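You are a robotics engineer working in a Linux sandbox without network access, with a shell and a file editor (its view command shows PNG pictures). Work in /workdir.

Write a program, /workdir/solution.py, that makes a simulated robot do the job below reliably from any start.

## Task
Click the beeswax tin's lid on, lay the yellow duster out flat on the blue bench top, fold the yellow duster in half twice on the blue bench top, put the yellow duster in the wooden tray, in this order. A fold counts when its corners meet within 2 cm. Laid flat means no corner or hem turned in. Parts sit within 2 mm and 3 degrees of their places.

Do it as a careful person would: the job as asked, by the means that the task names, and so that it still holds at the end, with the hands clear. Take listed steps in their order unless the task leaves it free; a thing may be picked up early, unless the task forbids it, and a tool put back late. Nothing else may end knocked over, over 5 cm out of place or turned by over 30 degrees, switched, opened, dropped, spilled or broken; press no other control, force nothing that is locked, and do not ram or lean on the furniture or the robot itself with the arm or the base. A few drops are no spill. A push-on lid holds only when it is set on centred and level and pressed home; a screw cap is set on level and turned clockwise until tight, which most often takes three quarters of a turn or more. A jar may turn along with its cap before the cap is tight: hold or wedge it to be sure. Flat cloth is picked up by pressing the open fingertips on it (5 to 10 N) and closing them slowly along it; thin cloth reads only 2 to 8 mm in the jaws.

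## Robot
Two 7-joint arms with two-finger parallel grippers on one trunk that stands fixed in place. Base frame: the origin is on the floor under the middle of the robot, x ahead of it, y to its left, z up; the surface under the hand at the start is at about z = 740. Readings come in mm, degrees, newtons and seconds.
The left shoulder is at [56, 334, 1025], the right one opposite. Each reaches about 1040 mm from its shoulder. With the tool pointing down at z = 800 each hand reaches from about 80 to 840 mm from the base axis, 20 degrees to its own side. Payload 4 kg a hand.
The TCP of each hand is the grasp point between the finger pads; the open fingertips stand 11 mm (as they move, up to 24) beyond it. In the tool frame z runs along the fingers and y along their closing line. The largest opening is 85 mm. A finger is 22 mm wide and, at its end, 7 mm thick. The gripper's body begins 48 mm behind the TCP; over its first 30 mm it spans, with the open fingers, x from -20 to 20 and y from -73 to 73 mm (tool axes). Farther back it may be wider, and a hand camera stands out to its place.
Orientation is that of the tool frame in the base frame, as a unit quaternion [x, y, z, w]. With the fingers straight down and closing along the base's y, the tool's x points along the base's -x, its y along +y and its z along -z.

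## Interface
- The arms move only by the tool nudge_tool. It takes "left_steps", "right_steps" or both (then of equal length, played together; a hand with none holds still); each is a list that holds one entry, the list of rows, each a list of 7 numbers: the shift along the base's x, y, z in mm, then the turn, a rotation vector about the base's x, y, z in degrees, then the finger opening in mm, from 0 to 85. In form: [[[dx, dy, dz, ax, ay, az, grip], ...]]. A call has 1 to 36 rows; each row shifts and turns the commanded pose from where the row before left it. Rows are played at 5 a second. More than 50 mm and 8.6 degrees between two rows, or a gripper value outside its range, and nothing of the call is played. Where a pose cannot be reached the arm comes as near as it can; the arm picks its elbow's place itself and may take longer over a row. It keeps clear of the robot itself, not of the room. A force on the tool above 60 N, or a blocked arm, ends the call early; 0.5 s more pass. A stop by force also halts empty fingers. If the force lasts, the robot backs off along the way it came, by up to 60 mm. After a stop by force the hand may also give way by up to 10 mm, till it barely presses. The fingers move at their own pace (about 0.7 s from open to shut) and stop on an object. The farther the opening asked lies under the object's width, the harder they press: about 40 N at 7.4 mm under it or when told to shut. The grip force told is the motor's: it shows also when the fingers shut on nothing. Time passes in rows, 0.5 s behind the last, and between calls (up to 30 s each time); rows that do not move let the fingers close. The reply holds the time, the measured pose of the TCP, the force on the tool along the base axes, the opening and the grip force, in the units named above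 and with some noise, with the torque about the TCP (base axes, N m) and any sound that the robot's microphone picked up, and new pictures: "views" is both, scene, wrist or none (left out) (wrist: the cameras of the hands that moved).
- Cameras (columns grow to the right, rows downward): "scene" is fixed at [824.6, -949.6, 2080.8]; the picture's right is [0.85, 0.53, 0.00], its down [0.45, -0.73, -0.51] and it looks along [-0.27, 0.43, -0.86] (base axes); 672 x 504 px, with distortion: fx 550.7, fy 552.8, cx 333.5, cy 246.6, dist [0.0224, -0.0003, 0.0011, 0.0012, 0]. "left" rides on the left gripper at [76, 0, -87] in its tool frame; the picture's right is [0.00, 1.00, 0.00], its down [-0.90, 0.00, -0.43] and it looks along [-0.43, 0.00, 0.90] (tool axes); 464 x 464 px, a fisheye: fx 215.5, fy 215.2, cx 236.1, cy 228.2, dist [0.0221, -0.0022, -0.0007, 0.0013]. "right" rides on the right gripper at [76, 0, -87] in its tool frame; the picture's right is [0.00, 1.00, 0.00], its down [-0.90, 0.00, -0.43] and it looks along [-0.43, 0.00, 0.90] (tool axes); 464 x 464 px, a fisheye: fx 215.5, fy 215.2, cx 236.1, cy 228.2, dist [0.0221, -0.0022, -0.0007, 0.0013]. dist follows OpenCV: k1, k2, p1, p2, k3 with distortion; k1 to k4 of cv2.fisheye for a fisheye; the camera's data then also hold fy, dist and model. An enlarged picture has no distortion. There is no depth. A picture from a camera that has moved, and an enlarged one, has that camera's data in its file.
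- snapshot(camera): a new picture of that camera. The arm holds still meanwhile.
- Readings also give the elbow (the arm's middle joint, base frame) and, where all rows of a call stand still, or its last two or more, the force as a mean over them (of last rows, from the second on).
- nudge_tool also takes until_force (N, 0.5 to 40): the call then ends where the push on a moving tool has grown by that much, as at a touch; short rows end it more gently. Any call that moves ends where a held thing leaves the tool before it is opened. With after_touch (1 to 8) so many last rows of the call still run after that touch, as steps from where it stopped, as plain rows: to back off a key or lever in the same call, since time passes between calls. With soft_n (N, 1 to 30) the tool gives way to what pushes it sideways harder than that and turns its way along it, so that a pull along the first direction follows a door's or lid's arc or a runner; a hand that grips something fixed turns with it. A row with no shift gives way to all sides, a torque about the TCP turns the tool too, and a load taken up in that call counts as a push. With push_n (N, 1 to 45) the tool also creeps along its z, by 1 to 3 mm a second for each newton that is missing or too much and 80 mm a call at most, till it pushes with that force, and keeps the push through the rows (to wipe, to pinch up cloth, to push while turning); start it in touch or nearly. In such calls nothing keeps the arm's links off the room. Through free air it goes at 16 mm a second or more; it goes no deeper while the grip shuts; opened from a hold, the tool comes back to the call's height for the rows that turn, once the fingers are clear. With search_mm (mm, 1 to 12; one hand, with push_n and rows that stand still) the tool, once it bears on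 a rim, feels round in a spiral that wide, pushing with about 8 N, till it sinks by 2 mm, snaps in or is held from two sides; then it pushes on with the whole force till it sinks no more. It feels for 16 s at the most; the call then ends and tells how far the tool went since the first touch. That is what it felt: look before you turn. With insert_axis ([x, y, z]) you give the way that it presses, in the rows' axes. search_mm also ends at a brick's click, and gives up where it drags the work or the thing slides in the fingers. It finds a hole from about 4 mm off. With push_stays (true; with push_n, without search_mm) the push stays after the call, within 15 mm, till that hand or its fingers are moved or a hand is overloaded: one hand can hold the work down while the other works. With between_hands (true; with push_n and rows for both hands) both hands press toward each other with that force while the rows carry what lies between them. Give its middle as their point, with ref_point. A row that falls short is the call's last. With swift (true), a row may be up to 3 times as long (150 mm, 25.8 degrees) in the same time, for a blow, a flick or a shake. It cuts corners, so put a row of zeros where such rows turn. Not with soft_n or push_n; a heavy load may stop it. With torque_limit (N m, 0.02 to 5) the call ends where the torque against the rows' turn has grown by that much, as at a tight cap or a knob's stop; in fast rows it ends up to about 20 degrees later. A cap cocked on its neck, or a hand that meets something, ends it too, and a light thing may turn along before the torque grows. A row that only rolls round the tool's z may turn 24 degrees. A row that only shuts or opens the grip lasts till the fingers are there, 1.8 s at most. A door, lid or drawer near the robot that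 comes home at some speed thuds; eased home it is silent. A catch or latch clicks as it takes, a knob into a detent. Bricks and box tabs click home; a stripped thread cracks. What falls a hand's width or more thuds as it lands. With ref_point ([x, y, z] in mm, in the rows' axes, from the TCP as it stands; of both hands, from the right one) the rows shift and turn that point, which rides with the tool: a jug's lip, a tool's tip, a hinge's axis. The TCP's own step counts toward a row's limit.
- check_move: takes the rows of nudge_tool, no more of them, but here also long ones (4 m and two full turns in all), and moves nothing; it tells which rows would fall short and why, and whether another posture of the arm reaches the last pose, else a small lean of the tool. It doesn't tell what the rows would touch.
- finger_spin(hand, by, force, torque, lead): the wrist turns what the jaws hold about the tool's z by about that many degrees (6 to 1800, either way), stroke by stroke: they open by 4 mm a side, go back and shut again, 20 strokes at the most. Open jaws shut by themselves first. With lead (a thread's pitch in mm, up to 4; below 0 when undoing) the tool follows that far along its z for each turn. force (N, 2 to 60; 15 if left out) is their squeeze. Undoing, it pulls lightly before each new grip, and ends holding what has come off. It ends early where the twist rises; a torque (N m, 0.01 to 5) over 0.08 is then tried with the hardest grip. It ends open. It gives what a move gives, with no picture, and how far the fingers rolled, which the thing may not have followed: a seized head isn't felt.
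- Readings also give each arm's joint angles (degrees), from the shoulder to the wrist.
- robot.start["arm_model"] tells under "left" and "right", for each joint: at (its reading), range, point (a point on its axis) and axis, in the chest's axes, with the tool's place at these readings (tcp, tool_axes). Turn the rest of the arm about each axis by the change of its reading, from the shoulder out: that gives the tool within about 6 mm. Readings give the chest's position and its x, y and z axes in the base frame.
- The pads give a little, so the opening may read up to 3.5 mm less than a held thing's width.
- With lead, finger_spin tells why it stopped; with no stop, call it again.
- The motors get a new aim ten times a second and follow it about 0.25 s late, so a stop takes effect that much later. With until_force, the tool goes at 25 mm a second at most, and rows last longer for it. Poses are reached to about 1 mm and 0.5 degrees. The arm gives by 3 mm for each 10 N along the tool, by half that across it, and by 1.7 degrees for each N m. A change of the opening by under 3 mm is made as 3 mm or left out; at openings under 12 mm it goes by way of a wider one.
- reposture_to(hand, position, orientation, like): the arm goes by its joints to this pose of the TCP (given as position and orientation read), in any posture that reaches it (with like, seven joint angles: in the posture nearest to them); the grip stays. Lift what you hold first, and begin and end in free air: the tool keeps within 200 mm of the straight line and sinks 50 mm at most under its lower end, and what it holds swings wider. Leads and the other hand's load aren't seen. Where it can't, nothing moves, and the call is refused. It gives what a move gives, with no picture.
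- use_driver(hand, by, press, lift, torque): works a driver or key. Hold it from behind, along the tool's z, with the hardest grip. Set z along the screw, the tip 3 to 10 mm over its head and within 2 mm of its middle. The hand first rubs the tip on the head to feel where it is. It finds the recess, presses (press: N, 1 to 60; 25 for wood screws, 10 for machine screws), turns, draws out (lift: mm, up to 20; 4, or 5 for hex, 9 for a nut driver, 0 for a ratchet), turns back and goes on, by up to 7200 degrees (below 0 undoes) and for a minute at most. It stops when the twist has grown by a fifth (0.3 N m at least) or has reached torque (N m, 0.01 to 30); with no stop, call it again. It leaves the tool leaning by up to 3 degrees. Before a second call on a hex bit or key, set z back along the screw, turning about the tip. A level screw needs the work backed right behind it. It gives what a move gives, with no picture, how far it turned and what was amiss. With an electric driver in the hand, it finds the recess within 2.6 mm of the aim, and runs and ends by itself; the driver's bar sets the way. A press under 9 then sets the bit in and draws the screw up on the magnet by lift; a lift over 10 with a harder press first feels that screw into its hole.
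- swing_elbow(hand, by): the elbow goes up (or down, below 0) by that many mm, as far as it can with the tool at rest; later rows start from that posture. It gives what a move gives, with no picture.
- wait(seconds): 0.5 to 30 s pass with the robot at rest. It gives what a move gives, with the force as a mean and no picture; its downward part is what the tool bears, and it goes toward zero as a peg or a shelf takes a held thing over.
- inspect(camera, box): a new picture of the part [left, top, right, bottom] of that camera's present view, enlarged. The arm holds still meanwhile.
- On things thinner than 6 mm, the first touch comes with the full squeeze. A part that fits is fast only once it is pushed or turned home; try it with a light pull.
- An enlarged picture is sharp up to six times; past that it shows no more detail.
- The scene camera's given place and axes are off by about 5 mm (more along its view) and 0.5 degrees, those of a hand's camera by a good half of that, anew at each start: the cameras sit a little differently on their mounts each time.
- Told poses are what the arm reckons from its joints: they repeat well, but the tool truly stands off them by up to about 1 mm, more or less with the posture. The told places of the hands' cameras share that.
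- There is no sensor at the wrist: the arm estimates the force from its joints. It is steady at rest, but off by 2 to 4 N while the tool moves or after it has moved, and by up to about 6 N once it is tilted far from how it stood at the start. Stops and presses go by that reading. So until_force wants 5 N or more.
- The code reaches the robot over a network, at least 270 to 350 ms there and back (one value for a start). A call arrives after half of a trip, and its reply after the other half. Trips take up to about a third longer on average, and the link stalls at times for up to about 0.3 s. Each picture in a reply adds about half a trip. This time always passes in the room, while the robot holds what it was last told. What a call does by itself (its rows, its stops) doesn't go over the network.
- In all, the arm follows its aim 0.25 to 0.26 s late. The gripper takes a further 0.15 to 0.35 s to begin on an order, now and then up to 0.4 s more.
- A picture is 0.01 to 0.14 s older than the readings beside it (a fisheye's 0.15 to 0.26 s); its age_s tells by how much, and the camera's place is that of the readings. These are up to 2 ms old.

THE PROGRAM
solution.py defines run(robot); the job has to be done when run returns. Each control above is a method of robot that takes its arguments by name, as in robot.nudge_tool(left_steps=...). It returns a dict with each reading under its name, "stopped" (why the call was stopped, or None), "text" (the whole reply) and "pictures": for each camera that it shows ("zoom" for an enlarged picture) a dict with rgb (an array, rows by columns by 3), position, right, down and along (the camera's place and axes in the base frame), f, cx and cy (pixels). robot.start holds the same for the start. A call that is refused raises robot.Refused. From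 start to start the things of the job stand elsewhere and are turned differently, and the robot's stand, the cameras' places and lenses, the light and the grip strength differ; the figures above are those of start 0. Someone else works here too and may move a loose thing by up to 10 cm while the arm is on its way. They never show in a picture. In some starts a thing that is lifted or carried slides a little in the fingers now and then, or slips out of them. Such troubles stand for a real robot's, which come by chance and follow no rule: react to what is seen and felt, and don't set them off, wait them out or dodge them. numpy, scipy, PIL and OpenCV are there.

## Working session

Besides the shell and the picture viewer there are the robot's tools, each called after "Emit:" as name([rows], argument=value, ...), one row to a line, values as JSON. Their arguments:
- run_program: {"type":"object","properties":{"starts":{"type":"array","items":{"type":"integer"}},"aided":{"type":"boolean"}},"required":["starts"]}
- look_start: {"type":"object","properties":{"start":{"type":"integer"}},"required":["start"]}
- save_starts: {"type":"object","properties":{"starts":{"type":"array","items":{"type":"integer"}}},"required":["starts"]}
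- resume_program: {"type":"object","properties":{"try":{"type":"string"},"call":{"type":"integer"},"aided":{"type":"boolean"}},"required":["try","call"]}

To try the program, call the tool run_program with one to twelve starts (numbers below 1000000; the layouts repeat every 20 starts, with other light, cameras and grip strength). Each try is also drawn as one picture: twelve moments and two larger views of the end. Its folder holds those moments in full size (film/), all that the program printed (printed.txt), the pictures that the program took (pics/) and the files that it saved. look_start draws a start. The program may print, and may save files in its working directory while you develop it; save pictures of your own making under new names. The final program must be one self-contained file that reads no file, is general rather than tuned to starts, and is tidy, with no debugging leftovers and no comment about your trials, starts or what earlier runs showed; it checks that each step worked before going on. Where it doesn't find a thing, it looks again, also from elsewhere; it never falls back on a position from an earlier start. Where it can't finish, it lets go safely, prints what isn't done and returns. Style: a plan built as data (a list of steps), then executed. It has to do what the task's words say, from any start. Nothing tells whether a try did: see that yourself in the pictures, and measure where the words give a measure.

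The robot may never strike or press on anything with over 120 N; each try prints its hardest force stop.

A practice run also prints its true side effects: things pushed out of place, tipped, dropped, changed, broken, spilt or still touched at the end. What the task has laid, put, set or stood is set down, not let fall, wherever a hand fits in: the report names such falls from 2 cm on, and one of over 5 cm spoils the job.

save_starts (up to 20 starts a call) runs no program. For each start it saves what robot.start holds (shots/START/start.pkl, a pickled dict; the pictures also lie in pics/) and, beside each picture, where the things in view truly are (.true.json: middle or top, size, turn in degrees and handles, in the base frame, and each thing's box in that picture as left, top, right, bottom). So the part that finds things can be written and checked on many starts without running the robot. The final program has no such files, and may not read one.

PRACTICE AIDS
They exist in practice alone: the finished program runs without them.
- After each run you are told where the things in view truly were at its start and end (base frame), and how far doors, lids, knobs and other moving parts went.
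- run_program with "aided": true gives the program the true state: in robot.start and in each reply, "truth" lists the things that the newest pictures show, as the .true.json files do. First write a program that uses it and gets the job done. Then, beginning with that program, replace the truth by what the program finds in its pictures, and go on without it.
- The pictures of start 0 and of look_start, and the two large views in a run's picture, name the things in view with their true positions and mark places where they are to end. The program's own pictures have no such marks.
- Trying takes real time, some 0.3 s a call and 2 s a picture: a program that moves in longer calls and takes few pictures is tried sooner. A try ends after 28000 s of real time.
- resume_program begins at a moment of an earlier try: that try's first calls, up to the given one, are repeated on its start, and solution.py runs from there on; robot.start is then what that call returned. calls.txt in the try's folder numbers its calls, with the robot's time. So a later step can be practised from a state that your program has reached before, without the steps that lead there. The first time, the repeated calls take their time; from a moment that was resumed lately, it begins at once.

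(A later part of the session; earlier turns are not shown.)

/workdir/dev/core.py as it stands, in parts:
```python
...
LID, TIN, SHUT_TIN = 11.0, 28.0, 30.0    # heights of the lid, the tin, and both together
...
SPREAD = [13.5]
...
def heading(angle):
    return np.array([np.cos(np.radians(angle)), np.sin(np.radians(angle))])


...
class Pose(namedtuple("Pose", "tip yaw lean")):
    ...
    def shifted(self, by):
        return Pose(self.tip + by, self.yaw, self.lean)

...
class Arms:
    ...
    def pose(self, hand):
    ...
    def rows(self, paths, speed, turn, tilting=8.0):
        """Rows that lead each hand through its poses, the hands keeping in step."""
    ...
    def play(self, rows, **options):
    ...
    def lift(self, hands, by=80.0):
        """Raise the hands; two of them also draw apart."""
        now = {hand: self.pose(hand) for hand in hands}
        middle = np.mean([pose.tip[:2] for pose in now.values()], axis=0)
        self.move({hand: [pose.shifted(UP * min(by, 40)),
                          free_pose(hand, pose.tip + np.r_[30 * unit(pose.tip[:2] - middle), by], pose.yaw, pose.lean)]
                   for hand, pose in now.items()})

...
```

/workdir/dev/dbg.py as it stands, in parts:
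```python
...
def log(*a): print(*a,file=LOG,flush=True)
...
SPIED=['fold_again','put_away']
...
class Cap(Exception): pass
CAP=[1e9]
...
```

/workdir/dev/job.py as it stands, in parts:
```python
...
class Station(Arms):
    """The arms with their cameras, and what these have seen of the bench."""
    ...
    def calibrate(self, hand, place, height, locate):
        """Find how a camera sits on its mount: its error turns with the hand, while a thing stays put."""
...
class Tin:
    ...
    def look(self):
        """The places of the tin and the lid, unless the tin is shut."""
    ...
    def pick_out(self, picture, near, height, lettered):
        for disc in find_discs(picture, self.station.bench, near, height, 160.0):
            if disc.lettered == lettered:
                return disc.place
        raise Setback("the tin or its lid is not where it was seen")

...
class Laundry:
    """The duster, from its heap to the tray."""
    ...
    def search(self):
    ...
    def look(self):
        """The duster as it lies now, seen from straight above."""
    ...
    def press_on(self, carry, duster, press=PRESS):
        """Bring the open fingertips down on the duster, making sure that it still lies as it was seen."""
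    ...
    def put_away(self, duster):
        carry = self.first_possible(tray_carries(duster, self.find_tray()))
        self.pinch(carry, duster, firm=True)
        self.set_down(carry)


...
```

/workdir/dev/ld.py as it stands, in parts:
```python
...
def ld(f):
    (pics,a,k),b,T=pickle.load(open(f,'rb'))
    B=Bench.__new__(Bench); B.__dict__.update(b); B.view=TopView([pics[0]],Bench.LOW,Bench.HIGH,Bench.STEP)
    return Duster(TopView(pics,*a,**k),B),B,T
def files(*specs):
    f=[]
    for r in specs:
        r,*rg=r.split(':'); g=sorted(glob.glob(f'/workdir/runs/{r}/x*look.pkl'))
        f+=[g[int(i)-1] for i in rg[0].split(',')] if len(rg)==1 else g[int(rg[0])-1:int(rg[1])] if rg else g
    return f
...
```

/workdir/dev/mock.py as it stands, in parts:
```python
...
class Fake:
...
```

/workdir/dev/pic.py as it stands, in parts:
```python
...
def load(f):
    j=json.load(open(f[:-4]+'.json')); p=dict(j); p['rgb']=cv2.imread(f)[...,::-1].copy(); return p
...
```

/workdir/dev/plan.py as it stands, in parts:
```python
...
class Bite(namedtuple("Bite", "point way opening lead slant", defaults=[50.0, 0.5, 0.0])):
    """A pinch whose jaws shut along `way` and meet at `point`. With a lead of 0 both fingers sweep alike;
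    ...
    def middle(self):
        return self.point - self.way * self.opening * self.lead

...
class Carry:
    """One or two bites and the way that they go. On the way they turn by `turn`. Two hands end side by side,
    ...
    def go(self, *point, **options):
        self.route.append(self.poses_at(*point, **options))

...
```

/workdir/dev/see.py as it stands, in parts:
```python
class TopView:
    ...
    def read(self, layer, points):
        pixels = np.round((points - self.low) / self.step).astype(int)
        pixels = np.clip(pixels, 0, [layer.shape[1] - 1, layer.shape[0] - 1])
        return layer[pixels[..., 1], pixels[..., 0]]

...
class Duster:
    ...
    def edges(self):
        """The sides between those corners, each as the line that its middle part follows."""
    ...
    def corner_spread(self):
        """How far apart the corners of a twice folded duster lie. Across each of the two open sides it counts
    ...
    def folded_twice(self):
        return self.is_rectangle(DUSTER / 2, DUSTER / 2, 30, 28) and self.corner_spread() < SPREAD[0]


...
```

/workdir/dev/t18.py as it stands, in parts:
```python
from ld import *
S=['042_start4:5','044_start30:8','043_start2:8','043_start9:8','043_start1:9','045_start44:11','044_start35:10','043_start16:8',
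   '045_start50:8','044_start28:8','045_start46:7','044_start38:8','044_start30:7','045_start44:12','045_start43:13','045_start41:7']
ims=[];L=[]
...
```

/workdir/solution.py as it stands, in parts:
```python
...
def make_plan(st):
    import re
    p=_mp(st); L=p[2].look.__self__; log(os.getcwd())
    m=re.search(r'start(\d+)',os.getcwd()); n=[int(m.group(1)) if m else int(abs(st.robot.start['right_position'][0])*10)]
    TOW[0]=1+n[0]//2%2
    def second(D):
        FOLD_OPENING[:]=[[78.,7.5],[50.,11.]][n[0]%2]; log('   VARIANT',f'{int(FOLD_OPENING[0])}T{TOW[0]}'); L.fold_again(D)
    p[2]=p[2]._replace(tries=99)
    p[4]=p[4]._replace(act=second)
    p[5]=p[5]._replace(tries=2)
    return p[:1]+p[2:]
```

```bash
cd /workdir/dev; sed -n 262,315p see.py; cat st.py; cat t17.py; cat sm.py
```

```text
    def edges(self):
        """The sides between those corners, each as the line that its middle part follows."""
        corners = self.corners()
        edges = []
        for first, second in zip(corners, np.roll(corners, -1, axis=0)):
            middle, along, length = (first + second) / 2, unit(second - first), norm(second - first)
            ahead, inward = (self.outline - middle) @ along, (self.outline - middle) @ across(along)
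            on_edge = (abs(inward) < 25) & (abs(ahead) < 0.4 * length)
            slope, offset = np.polyfit(ahead[on_edge], inward[on_edge], 1) if on_edge.sum() > 5 else (0.0, 0.0)
            edges.append(Edge(middle + across(along) * offset, unit(across(along) - along * slope), length,
                              self.hemmed[on_edge].sum() / max(on_edge.sum(), 1)))
        return edges

    def chord(self, point, way):
        """Where a line through a point enters the duster and where it leaves."""
        line = point + np.outer(np.arange(-380.0, 380.0), way)
        return line[np.flatnonzero(self.view.read(self.mask, line))[[0, -1]]]

    def flaps(self, least=10.0):
        """Hem that lies turned in on top: for each piece, its innermost point and the edge next to that."""
        depth = self.depth * self.red
        labels, count = ndimage.label(depth > least)
        found = []
        for label in range(1, count + 1):
            if (labels == label).sum() * self.view.step ** 2 > 15:
                tip = self.view.points[ndimage.maximum_position(depth, labels, label)]
                found.append((tip, self.outline[np.argmin(norm(self.outline - tip))]))
        return sorted(found, key=lambda flap: -norm(flap[0] - flap[1]))

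    def is_rectangle(self, length, width, short_by, long_by):
        corners = self.corners()
        sides = np.sort(norm(corners - np.roll(corners, 1, axis=0))) - [width, width, length, length]
        diagonals = norm(corners[:2] - corners[2:]) - np.hypot(length, width)
        return (-short_by < sides.min() and sides.max() < long_by and diagonals.min() > -1.3 * short_by
                and self.area > (length - short_by / 2) * (width - short_by / 2))

    def corner_spread(self):
        """How far apart the corners of a twice folded duster lie. Across each of the two open sides it counts
        the hems that show, and that a layer which is too long must have a partner which is too short."""
        edges = self.edges()
        last = max(range(4), key=lambda i: edges[i - 1].hemmed + edges[i].hemmed)
        spreads = []
        for side, beside in ((last, last - 1), (last - 1, last)):
            axes = np.array([edges[side].inward, edges[beside].inward]).T
            outline, red = self.outline @ axes, self.view.points[self.red] @ axes
            origin = outline.min(axis=0)
            outline, red = outline - origin, red - origin
            near = outline[(outline[:, 1] < 60) & (outline[:, 0] < 60), 0].min(initial=60.0)
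            hems = red[(abs(red[:, 1] - 42) < 10) & (red[:, 0] < 75), 0]
            far = outline[(abs(outline[:, 1] - 42) < 25) & (outline[:, 0] > 100), 0]
            if len(hems) < 20 or len(far) == 0:
                return np.inf
            spreads.append(max(np.percentile(hems, 97) - near - 4, 2 * (np.median(far) - near - 170), 0))
        return norm(spreads)
import sys,re,glob,ast,numpy as np
def go(r):
    mode=None; tag=None
    for l in open(f'/workdir/runs/{r}/log.txt'):
        if 'SEEN' in l:
            tag='look'; once=' once 1' in l; twice='twice 1' in l; n=re.search(r'x(\d+)',l)[1]
            show=mode is not None or once
            mode='f2' if once else 'tw' if twice else None
            if twice: show=True
        elif 'VARIANT' in l: print('  ',l.strip())
        elif 'SPY' in l: tag=l.split()[1]; show=mode is not None
        elif 'IN TRAY' in l: tag='tray'; show=True
        elif 'CARRY' in l and mode: print('  ',l.strip()[:200])
        elif 'cloth [[' in l and show:
            c=np.array(ast.literal_eval(l.split('cloth ')[1].split(' top')[0]),float); d=l.split('DIST')[1].strip()
            m=c.mean(0); print(r[4:],n,tag.ljust(6),m.round(),' '.join(str(list(map(int,x))).replace(' ','') for x in (c-m).round()),d.replace(' ',''))
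for a in sys.argv[1:]:
    for d in sorted(glob.glob(f'/workdir/runs/{a}'),key=lambda d:int(d.split('start')[-1])): go(d.split('/')[-1])
import re,glob,ast,numpy as np,sys
np.set_printoptions(precision=1,suppress=True)
def cl(l): return np.array(ast.literal_eval(l.split('cloth ')[1].split(' top')[0]),float)+0.5*np.sign(np.array(ast.literal_eval(l.split('cloth ')[1].split(' top')[0])))
for run in sys.argv[1:]:
  for d in sorted(glob.glob(f'/workdir/runs/{run}_start*')):
    L=open(d+'/log.txt').read().split('\n')
    for i,l in enumerate(L):
        if 'CARRY fold_again' in l or 'CARRY fold_once' in l:
            kind=l.split()[1]
            t=cl([x for x in L[:i] if 'cloth [[' in x][-1])[:,:2]
            j=next((k for k in range(i,len(L)) if 'SEEN' in L[k]),None)
            if j is None: continue
            seg=L[i:j]; po=[x for x in seg if x.startswith('[press_on]')]; pi=[x for x in seg if x.startswith('[pinch]')]
            if not pi: continue
            P={h:np.array(ast.literal_eval(re.search(h+r':(\[[^\]]*\])',po[-1])[1]))[:2] for h in 'lr'}
            op=float(re.search(r' g([\d.]+)/',po[-1])[1])
            az=float(re.search(r' az (-?\d+)',l)[1]); w=np.array([np.cos(np.radians(az)),np.sin(np.radians(az))]); n=np.array([-w[1],w[0]])
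            m=t.mean(0); s=np.sign((t-m)@w); ww=t[s>0].mean(0)-t[s<0].mean(0); ww/=np.linalg.norm(ww)
            off=[float((P[h]-m)@ww) for h in 'lr']
            res=cl(L[j+1]); D=np.linalg.norm(res[:,None]-res[None],axis=-1)
            r=D.max() if kind=='fold_again' else np.sort(D,axis=1)[:,1].max()
            D0=np.sort(np.linalg.norm(t[:,None]-t[None],axis=-1),axis=1)[:,1].max()
            print(d[-11:],kind[5:],'open %.0f'%op,'off',np.array(off),'gaps',re.findall(r' g([\d.]+/\d+)',pi[0]),re.findall(r' g([\d.]+/\d+)',pi[-1]),'in %.0f'%D0 if kind=='fold_again' else '','=> %.0f'%r)
import sys,re,glob
def summ(r):
    out=[]; t=0; cur=None; last=None; gaps=''
    for l in open(f'/workdir/runs/{r}/log.txt'):
        m=re.search(r' t=([\d.]+)',l)
        if m: t=float(m.group(1))
        if 'SEEN' in l:
            m=re.search(r'x(\d+)_look #(\d+) area (\S+) hemmed (\S+) flaps (\[.*?\]) flat (\d) once (\d) twice (\d) \[(.*?)\]',l)
            cur=f"{int(m[1]):2d} #{m[2]} t{t:.0f} A{m[3]} h{m[4]} {m[6]}{m[7]}{m[8]} fl{m[5].replace(' ','')} s{','.join('%.0f'%float(v) for v in m[9].split())}"; out.append(cur); want=True
        elif 'cloth [[' in l and out:
            d=l.split('DIST')[1].strip().replace(' ',''); o=re.search(r'open (\S+)',l)[1]
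            if want: out[-1]+=f' | o{o} {d}'; want=False
        elif 'IN TRAY True' in l: out[-1]+=' IN TRAY'
        elif 'VARIANT' in l: out[-1]+=' '+l.split()[1].upper()
        elif 'CARRY' in l and out:
            n=l.count('bite'); w=re.search(r'width (\d+)',l)[1]; k=l.split()[1]
            out[-1]+=f" => {k if k!='spread' else 'pair'+w if n==2 else 'tip'} tn{re.search(r'turn (\S+)',l)[1]}"; hands=[h[0] for h in ('left','right') if h+' bite' in l]; gaps=''; mark=len(out[-1])
        elif 'STRETCH' in l: out[-1]+=(' taut' if 'True' in l else ' slack')+l.split()[-1]
        elif 'LAY forward' in l: out[-1]+=' FWD'
        elif 'REPOSTURE' in l and out: out[-1]+=' (rp)'
        elif l.startswith('[pinch]') and out:
            g=dict(zip('lr',re.findall(r' g(\S+)',l))); out[-1]=out[-1][:mark]+' g'+' '.join(f"{g[h].split('/')[0]}/{float(g[h].split('/')[1]):.0f}" for h in hands)
        elif 'SETBACK' in l:
            s=' !'+l.split('Setback:')[-1].strip()[:40]
            if not out: out.append('')
            if not out[-1].endswith(s): out[-1]+=s
        elif 'left the tool' in l and out: out[-1]+=' LEFT'
    print('=====',r); print('\n'.join(out))
for a in sys.argv[1:]:
    for d in sorted(glob.glob(f'/workdir/runs/{a}'),key=lambda d:int(d.split('start')[-1])): summ(d.split('/')[-1])
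```

```bash
cd /workdir/dev; cat t14.py; python3 t14.py 2>&1 | tail -70; cat t19.py; python3 t19.py 045 044
```

```text
from ld import *
import os
np.set_printoptions(precision=0)
R=[];ims=[];L=[]
for f in sorted(glob.glob('/workdir/runs/04[2-9]_start*/x*look.pkl')):
    _,_,T=pickle.load(open(f,'rb')); t=T['yellow duster']; c=np.array(t['own_corners']); d=max(norm(a-b) for a in c for b in c)
    if d<66:
        D,B,T=ld(f); R.append((d,f,D))
for d,f,D in sorted(R,key=lambda r:r[0]):
    s=D.corner_spread(); print(f.split('/')[-2][:3],lab(f),'true %.0f'%d,'tray' if D.centre[1]<-280 else 'bench',np.round(s).tolist() if np.ndim(s) else s,'twice',D.folded_twice(),'area %.2f'%(D.area/DUSTER**2))
    ims.append(draw(D)); L.append(lab(f)+' %.0f'%d)
grid(ims,8,(235,235),L)
045 50:008 true 8 tray 14.789616572658531 twice True area 0.26
044 28:008 true 10 bench 9.430160932164789 twice True area 0.28
042 1:020 true 11 bench 8.451607848007077 twice True area 0.27
045 46:007 true 11 bench 2.7584425698875066 twice True area 0.27
044 38:008 true 13 bench 8.111066396333433 twice True area 0.27
044 30:007 true 15 bench 5.880147213055393 twice True area 0.27
043 2:009 true 15 tray 12.05237096081513 twice True area 0.25
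042 14:013 true 15 bench 12.068368794374454 twice True area 0.27
045 44:012 true 15 tray 13.774628622597819 twice True area 0.24
044 33:010 true 16 bench 0.850998909002787 twice True area 0.26
044 33:011 true 17 tray 12.630002120934435 twice True area 0.27
042 13:015 true 18 bench 1.5855965811544785 twice True area 0.27
042 14:023 true 18 bench 10.095639639965038 twice True area 0.27
045 41:007 true 18 bench 9.494943529630621 twice True area 0.27
045 43:013 true 18 bench 13.60845698861203 twice True area 0.27
044 24:009 true 20 bench 21.450502258270475 twice True area 0.28
045 44:011 true 21 bench 7.365447303333041 twice True area 0.27
045 50:007 true 21 bench 28.304998671135422 twice True area 0.27
043 16:009 true 22 tray 23.500119115107324 twice True area 0.26
044 35:010 true 24 bench 15.897070698373614 twice True area 0.27
045 41:008 true 24 tray 34.82717615697658 twice False area 0.29
042 4:005 true 25 bench 10.496094693234458 twice True area 0.27
043 16:008 true 25 bench 17.004661197061633 twice True area 0.28
044 30:014 true 27 bench 29.368854762768894 twice True area 0.28
045 45:009 true 27 bench 29.540889199507646 twice True area 0.28
044 30:008 true 27 tray 13.166265526184542 twice True area 0.24
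045 45:010 true 28 tray 41.75435510661386 twice False area 0.27
044 34:007 true 28 bench 33.089554362454415 twice False area 0.29
044 31:012 true 29 bench 22.495392958348106 twice True area 0.28
045 42:008 true 30 bench 26.279618357958597 twice True area 0.27
043 2:008 true 31 bench 8.48511303105689 twice True area 0.26
045 46:008 true 31 tray 75.80251787143719 twice False area 0.28
043 9:008 true 32 tray 11.895085833372931 twice True area 0.26
044 38:009 true 33 tray 70.60751972786493 twice False area 0.28
045 49:010 true 34 bench 46.026715553370074 twice False area 0.29
042 0:024 true 35 bench 28.076647827641374 twice True area 0.27
043 9:009 true 36 tray 71.42959299731868 twice False area 0.27
042 13:007 true 37 bench 25.804713127624442 twice True area 0.27
045 43:014 true 37 tray 52.76181595681795 twice False area 0.27
044 35:011 true 38 tray 27.848461952770524 twice True area 0.27
044 30:015 true 39 tray 74.81652143896436 twice False area 0.28
043 0:008 true 40 bench 76.68621845915504 twice False area 0.28
043 1:010 true 42 tray 53.63716970923192 twice False area 0.30
042 19:006 true 43 bench 52.15502339346282 twice False area 0.28
043 1:009 true 44 bench 15.089779844614934 twice True area 0.25
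044 27:009 true 45 bench 37.4801977550562 twice False area 0.27
043 9:019 true 45 tray 48.57365228688089 twice False area 0.28
042 10:013 true 45 bench 64.05575522984951 twice False area 0.28
043 12:008 true 46 bench 77.12662053411125 twice False area 0.29
044 26:009 true 47 bench 59.74299887655399 twice False area 0.27
042 18:025 true 49 bench 41.433943120948754 twice False area 0.27
043 1:017 true 49 bench 51.572647960206936 twice False area 0.29
044 28:009 true 60 tray 70.67383193380367 twice False area 0.23
043 17:007 true 61 bench 91.07865460283531 twice False area 0.28
044 31:013 true 61 tray 36.50670701342321 twice False area 0.25
043 19:015 true 62 bench 70.81743733997168 twice False area 0.29
043 0:009 true 63 bench 89.01565760330136 twice False area 0.23
044 34:008 true 63 tray 72.70915034520453 twice False area 0.28
045 42:009 true 65 tray 69.93134269050115 twice False area 0.29
import re,glob,ast,numpy as np,sys
np.set_printoptions(precision=0,suppress=True,linewidth=200)
def cl(l): return np.array(ast.literal_eval(l.split('cloth ')[1].split(' top')[0]),float)
R=[]
for run in sys.argv[1:]:
  for d in sorted(glob.glob(f'/workdir/runs/{run}_start*')):
    L=open(d+'/log.txt').read().split('\n'); cur=None; order=None
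    for i,l in enumerate(L):
        if 'cloth [[' in l and 'SEEN' in L[i-1]: cur=cl(l)
        if 'CARRY' not in l: continue
        kind=l.split()[1]; j=next((k for k in range(i,len(L)) if 'SEEN' in L[k]),None)
        if j is None or kind not in('fold_once','fold_again','put_away'): continue
        turn=float(l.split()[3]); a=np.radians(turn); Rm=np.array([[np.cos(a),-np.sin(a)],[np.sin(a),np.cos(a)]])
        t=(cur[:,:2]-cur[:,:2].mean(0))@Rm.T; res=cl(L[j+1])[:,:2]; D=np.linalg.norm(res[:,None]-res[None],axis=-1)
        if kind=='fold_once':
            outer=t[:,0]<0; print(d[-11:],'fold 1: top-bottom x %.0f'%(res[outer,0].mean()-res[~outer,0].mean()),'=> %.0f'%np.sort(D,axis=1)[:,1].max())
        elif kind=='fold_again':
            up=t[:,0]<0; side=np.sign(t[:,1].mean()+1e-9) if 0 else (1 if turn<0 else -1)
            try: order=[int(np.flatnonzero((up==u)&(outer==o))[0]) for u,o in((1,1),(1,0),(0,0),(0,1))]
            except IndexError: continue
            e=(res-res.mean(0))[order]*[-1,side]; op=re.search(r' g(\d+)',[x for x in L[i:j] if x.startswith('[press_on]')][-1])[1]
            print(d[-11:],'  fold 2 open',op,'length',e[:,0],'out',e[:,1],'=> %.0f'%D.max())
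            if D.max()<32: R.append(e)
        elif order:
            e=(res-res.mean(0))[order]; b=t[order]
            print(d[-11:],'     tray turn %.0f'%turn,'length',e[:,1],'change',(e-b)[:,1],'side change',(e-b)[:,0],'=> %.0f'%D.max())
print('top second third bottom: mean length',np.mean(R,0)[:,0],'sd',np.std(R,0)[:,0],'out',np.mean(R,0)[:,1],np.std(R,0)[:,1])
045_start40 fold 1: top-bottom x -32 => 66
045_start40 fold 1: top-bottom x 14 => 30
045_start41 fold 1: top-bottom x -1 => 4
045_start41   fold 2 open 47 length [-0.  6.  2. -8.] out [ 5. -8. -2.  4.] => 18
045_start41      tray turn -93 length [-14.   4.   4.   5.] change [-13.  -3.   3.  13.] side change [ 4.  1. -1. -4.] => 24
045_start42 fold 1: top-bottom x 0 => 4
045_start42   fold 2 open 79 length [ -2.  -3.  15. -10.] out [ 10.   8. -15.  -3.] => 30
045_start42      tray turn -13 length [ -4.  -5. -20.  30.] change [-14. -12.  -9.  35.] side change [-8. -5. -1. 14.] => 65
045_start43 fold 1: top-bottom x 0 => 3
045_start43   fold 2 open 50 length [-6.  7.  5. -7.] out [-1. -1. -5.  7.] => 17
045_start43      tray turn -3 length [ -4.  -8. -11.  22.] change [-2. -7. -6. 16.] side change [ 1. -1. -1.  2.] => 37
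045_start44 fold 1: top-bottom x 2 => 7
045_start44   fold 2 open 78 length [ -2.  12.  -0. -10.] out [ 0.  0. -3.  2.] => 21
045_start44      tray turn -94 length [-8.  7.  1.  0.] change [-6. -4.  1. 10.] side change [-2. -2. -1.  5.] => 15
045_start45 fold 1: top-bottom x -1 => 5
045_start45   fold 2 open 50 length [-2. -4. 13. -6.] out [  9.   7. -13.  -4.] => 27
045_start45      tray turn -89 length [-8. -7. 11.  3.] change [-6. -3. -1. 10.] side change [ 1.  1.  3. -5.] => 28
045_start46 fold 1: top-bottom x -0 => 2
045_start46   fold 2 open 78 length [ 4.  3. -1. -6.] out [ 1.  1. -3.  2.] => 10
045_start46      tray turn -97 length [-20.   6.   6.   8.] change [-24.   3.   7.  14.] side change [-3.  0.  1.  2.] => 28
045_start47 fold 1: top-bottom x 1 => 4
045_start47   fold 2 open 51 length [-13.  24.  25. -35.] out [ 38. -38. -39.  40.] => 99
045_start48 fold 1: top-bottom x -18 => 75
045_start49 fold 1: top-bottom x 4 => 11
045_start49   fold 2 open 51 length [-1.  3. -2. -1.] out [ 18.  13. -15. -15.] => 33
045_start50 fold 1: top-bottom x -0 => 3
045_start50   fold 2 open 78 length [-8.  4.  6. -0.] out [12. -4. -4. -4.] => 21
045_start50      tray turn -0 length [ 3. -1. -1. -0.] change [-9.  2.  3.  3.] side change [-7.  1.  3.  2.] => 6
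045_start51 fold 1: top-bottom x -1 => 4
045_start51   fold 2 open 51 length [-20.  26.  24. -30.] out [ 32. -44. -34.  44.] => 105
044_start23 fold 1: top-bottom x -0 => 6
044_start23   fold 2 open 50 length [-33.  26.  28. -20.] out [ 52. -38. -39.  26.] => 110
044_start24 fold 1: top-bottom x -0 => 12
044_start24   fold 2 open 50 length [-8.  6.  6. -4.] out [ 9. -2. -6. -1.] => 20
044_start24      tray turn -94 length [-14.  -3.   2.  15.] change [-6. -9. -4. 18.] side change [  9.  17.  21. -46.] => 70
044_start25 fold 1: top-bottom x 10 => 22
044_start26 fold 1: top-bottom x 1 => 5
044_start26   fold 2 open 79 length [ -8.  -4.  22. -10.] out [  8.   4. -23.  12.] => 47
044_start26      tray turn -107 length [-32.   2.  38.  -8.] change [-22.   6.  10.   5.] side change [ 32.   4.  -6. -30.] => 91
044_start27 fold 1: top-bottom x 2 => 4
044_start27   fold 2 open 79 length [ -3.  22.  -9. -11.] out [  5. -22.  10.   7.] => 45
044_start27      tray turn -89 length [-40.  24.   9.   7.] change [-37.   2.  18.  18.] side change [-2. -7.  4.  5.] => 72
044_start28 fold 1: top-bottom x -2 => 3
044_start28   fold 2 open 50 length [ 1.  4. -3. -3.] out [ 4. -2. -1. -1.] => 7
044_start28      tray turn -94 length [-30.  11.  11.   9.] change [-31.   6.  13.  11.] side change [27. -9. -9. -9.] => 59
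044_start30 fold 1: top-bottom x -3 => 12
044_start30   fold 2 open 78 length [ 3.  4.  3. -9.] out [-1. -3.  0.  3.] => 14
044_start30      tray turn -93 length [-8. -2.  6.  4.] change [-11.  -5.   4.  13.] side change [ 13.  10. -11. -12.] => 27
044_start30 fold 1: top-bottom x -2 => 3
044_start30   fold 2 open 50 length [-11.  10.   9.  -7.] out [  6. -10.  -5.   8.] => 26
044_start30      tray turn -87 length [-24.  12.  14.  -4.] change [-13.   3.   6.   3.] side change [-16.   8.   4.   3.] => 39
044_start31 fold 1: top-bottom x -0 => 5
044_start31   fold 2 open 78 length [  2.  18. -10. -10.] out [ 0. -6.  2.  2.] => 29
044_start31      tray turn -86 length [-23.  11.   4.   9.] change [-26.  -6.  13.  19.] side change [ 25.  23. -17. -30.] => 61
044_start33 fold 1: top-bottom x -0 => 2
044_start33   fold 2 open 78 length [ 5.  5. -1. -9.] out [-1. -0. -1.  3.] => 15
044_start33      tray turn -87 length [-10.   6.   4.   2.] change [-15.   1.   5.  10.] side change [ 5.  1. -1. -5.] => 16
044_start34 fold 1: top-bottom x 2 => 7
044_start34   fold 2 open 50 length [-12.   8.   4.  -0.] out [13. -6. -3. -3.] => 28
044_start34      tray turn -86 length [-36.  16.  13.   7.] change [-24.   8.   9.   8.] side change [10. -6. -4. -0.] => 63
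044_start35 fold 1: top-bottom x -4 => 9
044_start35   fold 2 open 79 length [  6.   6.   1. -13.] out [-1. -6. -2.  8.] => 24
044_start35      tray turn -86 length [-20.  15.  12.  -6.] change [-26.   9.  11.   6.] side change [10. -0. -1. -8.] => 38
044_start38 fold 1: top-bottom x 2 => 4
044_start38   fold 2 open 50 length [ 2.  2.  3. -8.] out [-2.  0. -2.  4.] => 13
044_start38      tray turn -89 length [-17.  10.  10.  -2.] change [-19.   8.   7.   5.] side change [-12.   4.   5.   3.] => 32
top second third bottom: mean length [-2.  5.  3. -7.] sd [6. 5. 6. 3.] out [ 4. -2. -4.  2.] [5. 5. 4. 4.]
```

```bash
cd /workdir/dev; python3 st.py '045_start41' '045_start44' '045_start45' '045_start46' '045_start50' | cut -c1-170
```

```text
start41 006 look   [382.  37. 742.] [0,168,-1] [0,167,3] [-1,-169,0] [1,-166,-1] [4,336,4,334,337,333]
   VARIANT 50T1
   CARRY fold_again turn -90 width 0 left bite [417.9  36.7] az 90 yaw -0 lean [32.  -0.1] -> [527.   82.  759.7] yaw -90; right bite [521.9  36.3] az 90 yaw -0 lean [ 0.
start41 006 pinch  [384.  36. 742.] [-3,148,-2] [-3,148,4] [1,-148,0] [5,-148,-2] [5,296,4,296,297,295]
start41 006 landed [380. 120. 743.] [-1,-2,-2] [7,4,-2] [0,5,5] [-6,-8,-1] [10,10,16,8,10,18]
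start41 007 look   [380. 120. 743.] [-2,-2,-2] [8,4,-2] [0,5,5] [-6,-8,-1] [11,10,16,8,10,18]
   CARRY put_away turn -93 width 0 right bite [473.2  42.6] az 179 yaw 89 lean [0. 0.] -> [ 484.6 -345.   763. ] yaw -4;
start41 007 pinch  [373. 124. 742.] [-3,-2,-2] [6,4,-2] [4,4,4] [-8,-7,0] [11,5,17,7,10,18]
start41 007 landed [ 560. -236.  748.] [-2,4,0] [0,4,-2] [10,-14,0] [-6,4,1] [3,21,24,4,22,7]
start41 007 end    [ 560. -235.  748.] [-2,4,0] [0,5,-2] [10,-14,0] [-6,4,1] [3,22,24,4,22,7]
start41 008 look   [ 560. -235.  748.] [-2,4,0] [0,5,-2] [10,-14,0] [-6,4,1] [3,22,24,4,22,7]
start44 010 look   [348. -39. 742.] [1,167,0] [-1,166,-1] [-1,-170,-1] [0,-163,1] [2,336,7,330,337,329]
   VARIANT 78T1
   CARRY fold_again turn -90 width 0 left bite [382.4 -39.5] az 90 yaw 0 lean [30.  0.] -> [413.   53.  759.7] yaw -90; right bite [488.4 -39.5] az 90 yaw 0 lean [0. 0.] 
start44 010 pinch  [353. -43. 742.] [-4,135,0] [-5,135,-1] [5,-141,-1] [5,-130,1] [1,276,11,265,276,265]
start44 010 landed [287.  91. 742.] [9,2,-1] [1,-3,0] [-12,0,-1] [1,0,3] [9,13,14,9,21,4]
start44 011 look   [286.  91. 742.] [10,2,-1] [0,-3,0] [-12,0,-1] [2,0,3] [10,12,14,9,21,4]
   CARRY put_away turn -94 width 0 right bite [370.9   7.5] az 178 yaw 88 lean [0. 0.] -> [ 386.9 -492.4  763. ] yaw -6;
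start44 011 pinch  [276.  78. 742.] [10,4,-1] [0,-2,-1] [-12,0,-1] [2,-2,3] [10,12,14,11,21,4]
start44 011 landed [ 458. -394.  750.] [6,-1,-3] [-2,0,-2] [0,5,2] [-4,-5,3] [9,7,11,13,10,7]
start44 011 end    [ 460. -394.  749.] [6,0,-2] [-4,1,-1] [-1,7,0] [-2,-8,3] [10,7,15,12,10,10]
start44 012 look   [ 460. -394.  749.] [6,0,-2] [-4,1,-1] [-1,7,0] [-2,-8,3] [10,7,15,12,10,10]
start45 008 look   [382.  -0. 742.] [0,168,-1] [-2,164,0] [0,-168,2] [0,-164,-1] [5,331,4,333,336,328]
   VARIANT 50T1
   CARRY fold_again turn -90 width 0 left bite [412.4  -3.9] az 90 yaw 0 lean [30.  0.] -> [527.   82.5 759.7] yaw -90; right bite [517.4  -3.9] az 90 yaw 0 lean [0. 0.] 
start45 008 pinch  [379.   4. 742.] [6,145,-1] [3,136,0] [-6,-140,2] [-2,-141,-1] [10,276,5,286,285,277]
start45 008 landed [396. 124. 742.] [-13,-12,-1] [6,-4,-1] [2,8,4] [4,8,-1] [21,14,5,26,26,11]
start45 009 look   [396. 125. 742.] [-13,-13,-2] [6,-4,-2] [2,9,4] [4,7,-2] [21,15,7,26,27,11]
   CARRY put_away turn -89 width 0 right bite [472.1  38.2] az 175 yaw 85 lean [0. 0.] -> [ 493.6 -372.5  763. ] yaw -4;
start45 009 pinch  [399. 134. 742.] [-15,-11,-1] [5,-5,-1] [3,8,4] [6,7,-1] [21,14,6,28,27,12]
start45 009 landed [ 584. -288.  748.] [-10,11,-2] [-8,3,-2] [11,-7,8] [8,-6,-2] [8,24,10,25,29,18]
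start45 009 end    [ 585. -287.  748.] [-10,11,-2] [-9,3,-2] [10,-8,4] [8,-7,-2] [8,23,6,25,28,20]
start45 010 look   [ 585. -287.  748.] [-10,11,-2] [-9,3,-2] [10,-8,4] [8,-7,-2] [8,23,6,25,28,20]
start46 006 look   [435. -38. 742.] [-1,-168,1] [1,168,1] [1,168,-1] [0,-166,-1] [336,2,334,3,336,334]
   VARIANT 78T2
   CARRY fold_again turn 90 width 0 left bite [576.6 -40.1] az 90 yaw -0 lean [ 0. -0.] -> [565.   52.5 754. ] yaw 90; right bite [471.6 -39.2] az 90 yaw -0 lean [30.  -0
start46 006 pinch  [439. -37. 742.] [-5,-134,1] [4,133,1] [4,134,-1] [-4,-132,-1] [267,2,266,3,268,265]
start46 006 landed [437. -92. 743.] [7,-2,-2] [-4,0,3] [-3,0,1] [1,2,-1] [12,2,5,7,10,7]
start46 007 look   [437. -91. 743.] [6,-2,-2] [-4,-1,3] [-3,-1,1] [1,3,-1] [11,2,6,7,10,8]
   CARRY put_away turn -97 width 0 right bite [522.9  -8.3] az -179 yaw 91 lean [-2. -0.] -> [ 521.2 -420.4  763. ] yaw -6;
start46 007 pinch  [420. -86. 744.] [7,-2,-2] [-4,0,2] [-3,-1,0] [1,3,0] [12,2,6,8,10,7]
start46 007 landed [ 460. -290.  762.] [0,8,3] [-3,-20,-11] [0,5,6] [4,6,3] [31,30,5,4,4,30]
start46 007 end    [ 460. -290.  762.] [0,8,3] [-3,-20,-11] [0,6,6] [4,6,3] [31,31,5,4,4,30]
start46 008 look   [ 460. -290.  762.] [0,8,3] [-3,-20,-11] [0,6,6] [4,6,3] [31,31,5,4,4,30]
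start50 006 look   [347. -39. 742.] [1,-169,2] [2,-166,-2] [-1,169,-2] [-1,167,0] [5,335,3,336,338,333]
   VARIANT 78T2
   CARRY fold_again turn -90 width 0 left bite [385.4 -42.4] az 90 yaw 0 lean [30.   0.2] -> [469.   52.  759.7] yaw -90; right bite [489.4 -41.8] az 90 yaw 0 lean [0. 0.
start50 006 pinch  [342. -36. 742.] [-8,-121,2] [2,-133,-1] [2,127,-1] [2,126,1] [16,260,2,247,248,259]
start50 006 landed [345.  98. 741.] [9,12,0] [-4,-3,1] [-5,-5,0] [0,-3,0] [20,2,5,17,22,4]
start50 007 look   [344.  98. 742.] [8,12,0] [-4,-4,0] [-6,-4,0] [0,-4,0] [19,2,6,17,21,4]
   CARRY put_away turn -0 width 0 right bite [416.1  -2.5] az 90 yaw 0 lean [-0.  2.] -> [ 415.  -473.5  763. ] yaw 0;
start50 007 pinch  [340. 107. 742.] [6,9,3] [-3,-2,0] [-5,-4,-1] [1,-2,-1] [15,3,6,13,17,4]
start50 007 landed [ 340. -360.  748.] [2,3,4] [-2,-2,0] [-3,-2,-2] [3,0,-2] [8,2,6,7,9,6]
start50 007 end    [ 340. -360.  748.] [2,3,4] [-2,-1,0] [-2,-1,-1] [3,0,-2] [7,1,5,7,8,5]
start50 008 look   [ 340. -360.  748.] [2,3,4] [-2,-1,0] [-2,-1,-1] [3,0,-2] [7,1,5,7,8,5]
```

```bash
cd /workdir/dev; cat > big.py <<'EOF'
CAP[0]=440
SPREAD[0]=34
SPIED.append('fold_once')
_mp=make_plan
def stroke(L,which,by,press):
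    D=L.look(); st=L.station; edges=D.edges()
    last=max(range(4),key=lambda i: edges[i-1].hemmed+edges[i].hemmed)
    trail,side=sorted((edges[last],edges[last-1]),key=lambda e:-e.inward@L.last_way)
    A=np.array([trail.inward,side.inward]); corner=np.linalg.solve(A,[trail.inward@trail.middle,side.inward@side.middle])
    point=corner+trail.inward*48+side.inward*48
    shift=(trail if which=='len' else side).inward*by
    hand='right' if point[1]<60 else 'left'
    bite=Bite(point,side.inward if which=='len' else trail.inward,30.0,0.0)
    c=Carry({hand:bite},0.0); c.route=[c.poses]; LAST['kind']='stroke'; LAST['carry']=c; L.seen=None
    log('   STROKE',which,by,press,'shift',shift,'at',point,'trail',trail.inward,'side',side.inward)
    L.press_on(c,D,press)
    st.play(st.rows({hand:[st.pose(hand).shifted(np.r_[shift,0])]},20.0,8.0),push_n=press)
    st.lift([hand],50)
    L.look()
def make_plan(st):
    import re
    p=_mp(st); L=p[2].look.__self__; T=p[1].look.__self__; log(os.getcwd())
    m=re.search(r'start(\d+)',os.getcwd()); n=int(m.group(1)) if m else int(abs(st.robot.start['right_position'][0])*10)
    press=[3.5,8.0][n%2]
    def calib(found):
        st.calibrate('left',found['lid'],120.0,lambda picture: T.middle(picture,T.pick_out(picture,found['lid'],LID,True),LID)); T.shut=True
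    def away(D):
        if D.corner_spread()>15:
            L.last_way=heading(0)
            stroke(L,'len',-10,press); stroke(L,'side',10,press); D=L.look()
            if not D.folded_twice(): return
        L.put_away(D)
        L.last_way=heading(L.tray.yaw-90)
        stroke(L,'len',-14,press); stroke(L,'side',-10,press); stroke(L,'len',10,11.5-press); stroke(L,'side',10,11.5-press)
        raise Cap()
    if n%4: p[1]=p[1]._replace(act=calib)
    p[2]=p[2]._replace(tries=99)
    p[5]=p[5]._replace(act=away,tries=2)
    return p
EOF
cat mock.py | head -60; ./mk.sh core.py see.py plan.py job.py draw.py dbg.py big.py; cd ..; python3 -c "import ast;ast.parse(open('solution.py').read())"; python3 -m pyflakes solution.py 2>/dev/null | head
```

```text
from ld import *
class Fake:
    class Refused(Exception): pass
    def __init__(s,pic):
        s.pic=pic; s.start={'time':0}; s.p={}; s.g={}; s.n=0
        for h in HANDS: q=parked(h); s.p[h]=[q.tcp(),q.rotation()]; s.g[h]=85
        s.start=s.rep()
    def rep(s,**k):
        r={'stopped':None,'text':'','time':s.n*.2,'pictures':{'left':s.pic,'right':s.pic,'zoom':s.pic}}
        for h in HANDS: r.update({h+'_position':s.p[h][0].copy(),h+'_orientation':s.p[h][1].as_quat(),h+'_finger_gap':max(s.g[h],2.4),h+'_grip_force':20,h+'_joint angles':[0]*7})
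        return r
    def nudge_tool(s,**k):
        for h in HANDS:
            for r in k.get(h+'_steps',[[]])[0]:
                assert k.get('swift') or norm(r[:3])<=50 and norm(r[3:6])<=8.6,r
                assert not(k.get('swift') and 'push_n' in k)
                s.p[h]=[s.p[h][0]+r[:3],Rotation.from_rotvec(r[3:6],degrees=True)*s.p[h][1]]; s.g[h]=r[6]
        s.n+=len(next(v for a,v in k.items() if 'steps' in a)[0])+5
        if V: print('    ',*[f'{h} {s.p[h][0]} g{s.g[h]:.0f}' for h in HANDS],{a:v for a,v in k.items() if 'steps' not in a})
        return s.rep()
    def check_move(s,**k):
        assert all(len(v[0])<=36 for v in k.values()); return s.rep()
    def snapshot(s,**k): return s.rep()
V=1
def go(spec,act):
    f=files(spec)[0]; D,B,T=ld(f); R=Fake(D.view._src[0][0] if hasattr(D.view,'_src') else pickle.load(open(f,'rb'))[0][0][0]); st=Station(R); st.bench=B; L=Laundry(st)
    t=T['duster tray']; L.tray=Tray(np.array(t['top'][:2]),t['yaw']+90,1); L.find_tray=lambda:L.tray; L.has_moved=lambda *a:False
    fp=L.first_possible
    def show(cs):
        c=fp(cs); L.c=c; return c
    L.first_possible=show
    print('==',spec,act,B.front,L.tray.centre); getattr(L,act)(D); print('  time',R.n*.2)
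    for ps in [L.c.poses]+L.c.route: print('  ',*[f'{h} {p.tip} y{p.yaw:.0f} l{p.lean} o{overreach(h,p.tip,p.lean):.0f}' for h,p in ps.items()])
if __name__=='__main__':
    V=0
    go('043_start13:15','spread'); go('043_start0:6','fold_once'); go('043_start0:7','fold_again'); go('043_start19:12','fold_again'); go('043_start1:8','fold_again'); go('042_start1:20','put_away'); go('042_start13:15','put_away')
```

```bash
cd /workdir/dev; cat ld.py; ./mk.sh core.py see.py plan.py job.py draw.py; cat > m2.py <<'EOF'
from mock import *
import mock
src=open('big.py').read(); src=src[src.index('def stroke'):src.index('def make_plan')]
LAST={}; log=print
exec(src)
for spec,w in (('045_start44:11',heading(0)),('045_start44:12',heading(-96))):
    f=files(spec)[0]; D,B,T=ld(f); R=Fake(pickle.load(open(f,'rb'))[0][0][0]); st=Station(R); st.bench=B; L=Laundry(st)
    L.look=lambda:D; L.has_moved=lambda *a:False; L.last_way=w
    print(T['yellow duster']['own_corners'],D.centre)
    stroke(L,'len',-14,3.5)
mock.V=0
go('045_start44:10','fold_again'); go('045_start44:11','put_away')
EOF
python3 m2.py; ./mk.sh core.py see.py plan.py job.py draw.py dbg.py big.py
```

```text
import sys,glob,pickle,time; sys.path.insert(0,'/workdir')
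from solution import *
np.set_printoptions(precision=0, suppress=True, linewidth=200)
def ld(f):
    (pics,a,k),b,T=pickle.load(open(f,'rb'))
    B=Bench.__new__(Bench); B.__dict__.update(b); B.view=TopView([pics[0]],Bench.LOW,Bench.HIGH,Bench.STEP)
    return Duster(TopView(pics,*a,**k),B),B,T
def files(*specs):
    f=[]
    for r in specs:
        r,*rg=r.split(':'); g=sorted(glob.glob(f'/workdir/runs/{r}/x*look.pkl'))
        f+=[g[int(i)-1] for i in rg[0].split(',')] if len(rg)==1 else g[int(rg[0])-1:int(rg[1])] if rg else g
    return f
def up(im): return np.ascontiguousarray(im.transpose(1,0,2)[::-1,::-1])
def grid(ims,cols,size,labels,out='/workdir/dev/s.png'):
    rows=(len(ims)+cols-1)//cols; o=np.zeros((rows*size[1],cols*size[0],3),np.uint8)
    for i,(im,l) in enumerate(zip(ims,labels)):
        k=min(size[0]/im.shape[1],size[1]/im.shape[0],1); im=cv2.resize(im,None,fx=k,fy=k,interpolation=cv2.INTER_AREA); cv2.putText(im,l,(2,14),0,0.5,(255,255,255),2)
        y,x=i//cols*size[1],i%cols*size[0]; o[y:y+im.shape[0],x:x+im.shape[1]]=im[:size[1],:size[0]]
    cv2.imwrite(out,o[...,::-1])
def lab(f): return f.split('/')[-2].split('start')[-1]+':'+f.split('/')[-1][1:4]
[[296.0, 93.0, 741.0], [287.0, 88.0, 742.0], [275.0, 91.0, 741.0], [288.0, 91.0, 745.0]] [358.   8.]
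   STROKE len -14 3.5 shift [-14.   0.] at [321.  47.] trail [ 1. -0.] side [-0. -1.]
     left [ 400.  480. 1053.] g85 right [321.  47. 802.] g30 {'swift': True}
     left [ 400.  480. 1053.] g85 right [321.  47. 766.] g30 {'until_force': 10.0}
     left [ 400.  480. 1053.] g85 right [321.  47. 766.] g30 {'push_n': 3.5}
     left [ 400.  480. 1053.] g85 right [307.  47. 766.] g30 {'push_n': 3.5}
     left [ 400.  480. 1053.] g85 right [307.  47. 816.] g30 {}
[[466.0, -394.0, 747.0], [456.0, -393.0, 748.0], [459.0, -387.0, 749.0], [458.0, -402.0, 752.0]] [ 385. -470.]
   STROKE len -14 3.5 shift [-1. 14.] at [ 425. -436.] trail [ 0. -1.] side [-1.  0.]
     left [ 400.  480. 1053.] g85 right [ 425. -436.  802.] g30 {'swift': True}
     left [ 400.  480. 1053.] g85 right [ 425. -436.  766.] g30 {'until_force': 10.0}
     left [ 400.  480. 1053.] g85 right [ 425. -436.  766.] g30 {'push_n': 3.5}
     left [ 400.  480. 1053.] g85 right [ 424. -422.  766.] g30 {'push_n': 3.5}
     left [ 400.  480. 1053.] g85 right [ 424. -422.  816.] g30 {}
== 045_start44:10 fold_again 230.0 [ 388. -473.]
  time 22.8
   left [382. -40. 741.] y0 l[30.  0.] o0 right [488. -39. 735.] y0 l[0. 0.] o0
   left [379. -40. 846.] y0 l[30.  0.] o0 right [488. -39. 840.] y0 l[0. 0.] o0
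   left [367. -27. 921.] y-9 l[30. -5.] o0 right [475. -44. 915.] y-9 l[0. 0.] o0
   left [329.  25. 926.] y-49 l[ 19. -23.] o0 right [401. -58. 920.] y-49 l[0. 0.] o0
   left [310.  57. 926.] y-90 l[  0. -30.] o0 right [310. -53. 920.] y-90 l[0. 0.] o0
   left [198.  57. 921.] y-90 l[-18. -30.] o0 right [198. -53. 915.] y-76 l[-18.   0.] o0
   left [198.  57. 801.] y-90 l[-19. -27.] o0 right [198. -53. 795.] y-76 l[-18.   0.] o0
   left [252.  57. 794.] y-90 l[-18. -30.] o0 right [252. -53. 788.] y-85 l[-18.   0.] o0
   left [393.  57. 778.] y-90 l[-18. -30.] o0 right [393. -53. 772.] y-90 l[-18.   0.] o0
   left [413.  57. 760.] y-90 l[-22. -30.] o0 right [413. -53. 754.] y-90 l[-22.   0.] o0
== 045_start44:11 put_away 230.0 [ 388. -473.]
  time 20.400000000000002
   right [411.   6. 735.] y88 l[0. 0.] o0
   right [371.   7. 770.] y88 l[0. 0.] o0
   right [ 383. -102.  774.] y41 l[0. 0.] o0
   right [ 395. -211.  792.] y8 l[0. 0.] o0
   right [ 406. -304.  825.] y-6 l[0. 0.] o0
   right [ 396. -393.  825.] y-6 l[0. 0.] o0
   right [ 387. -485.  781.] y-6 l[ 2. 18.] o0
   right [ 385. -505.  763.] y-6 l[ 2. 22.] o0
```

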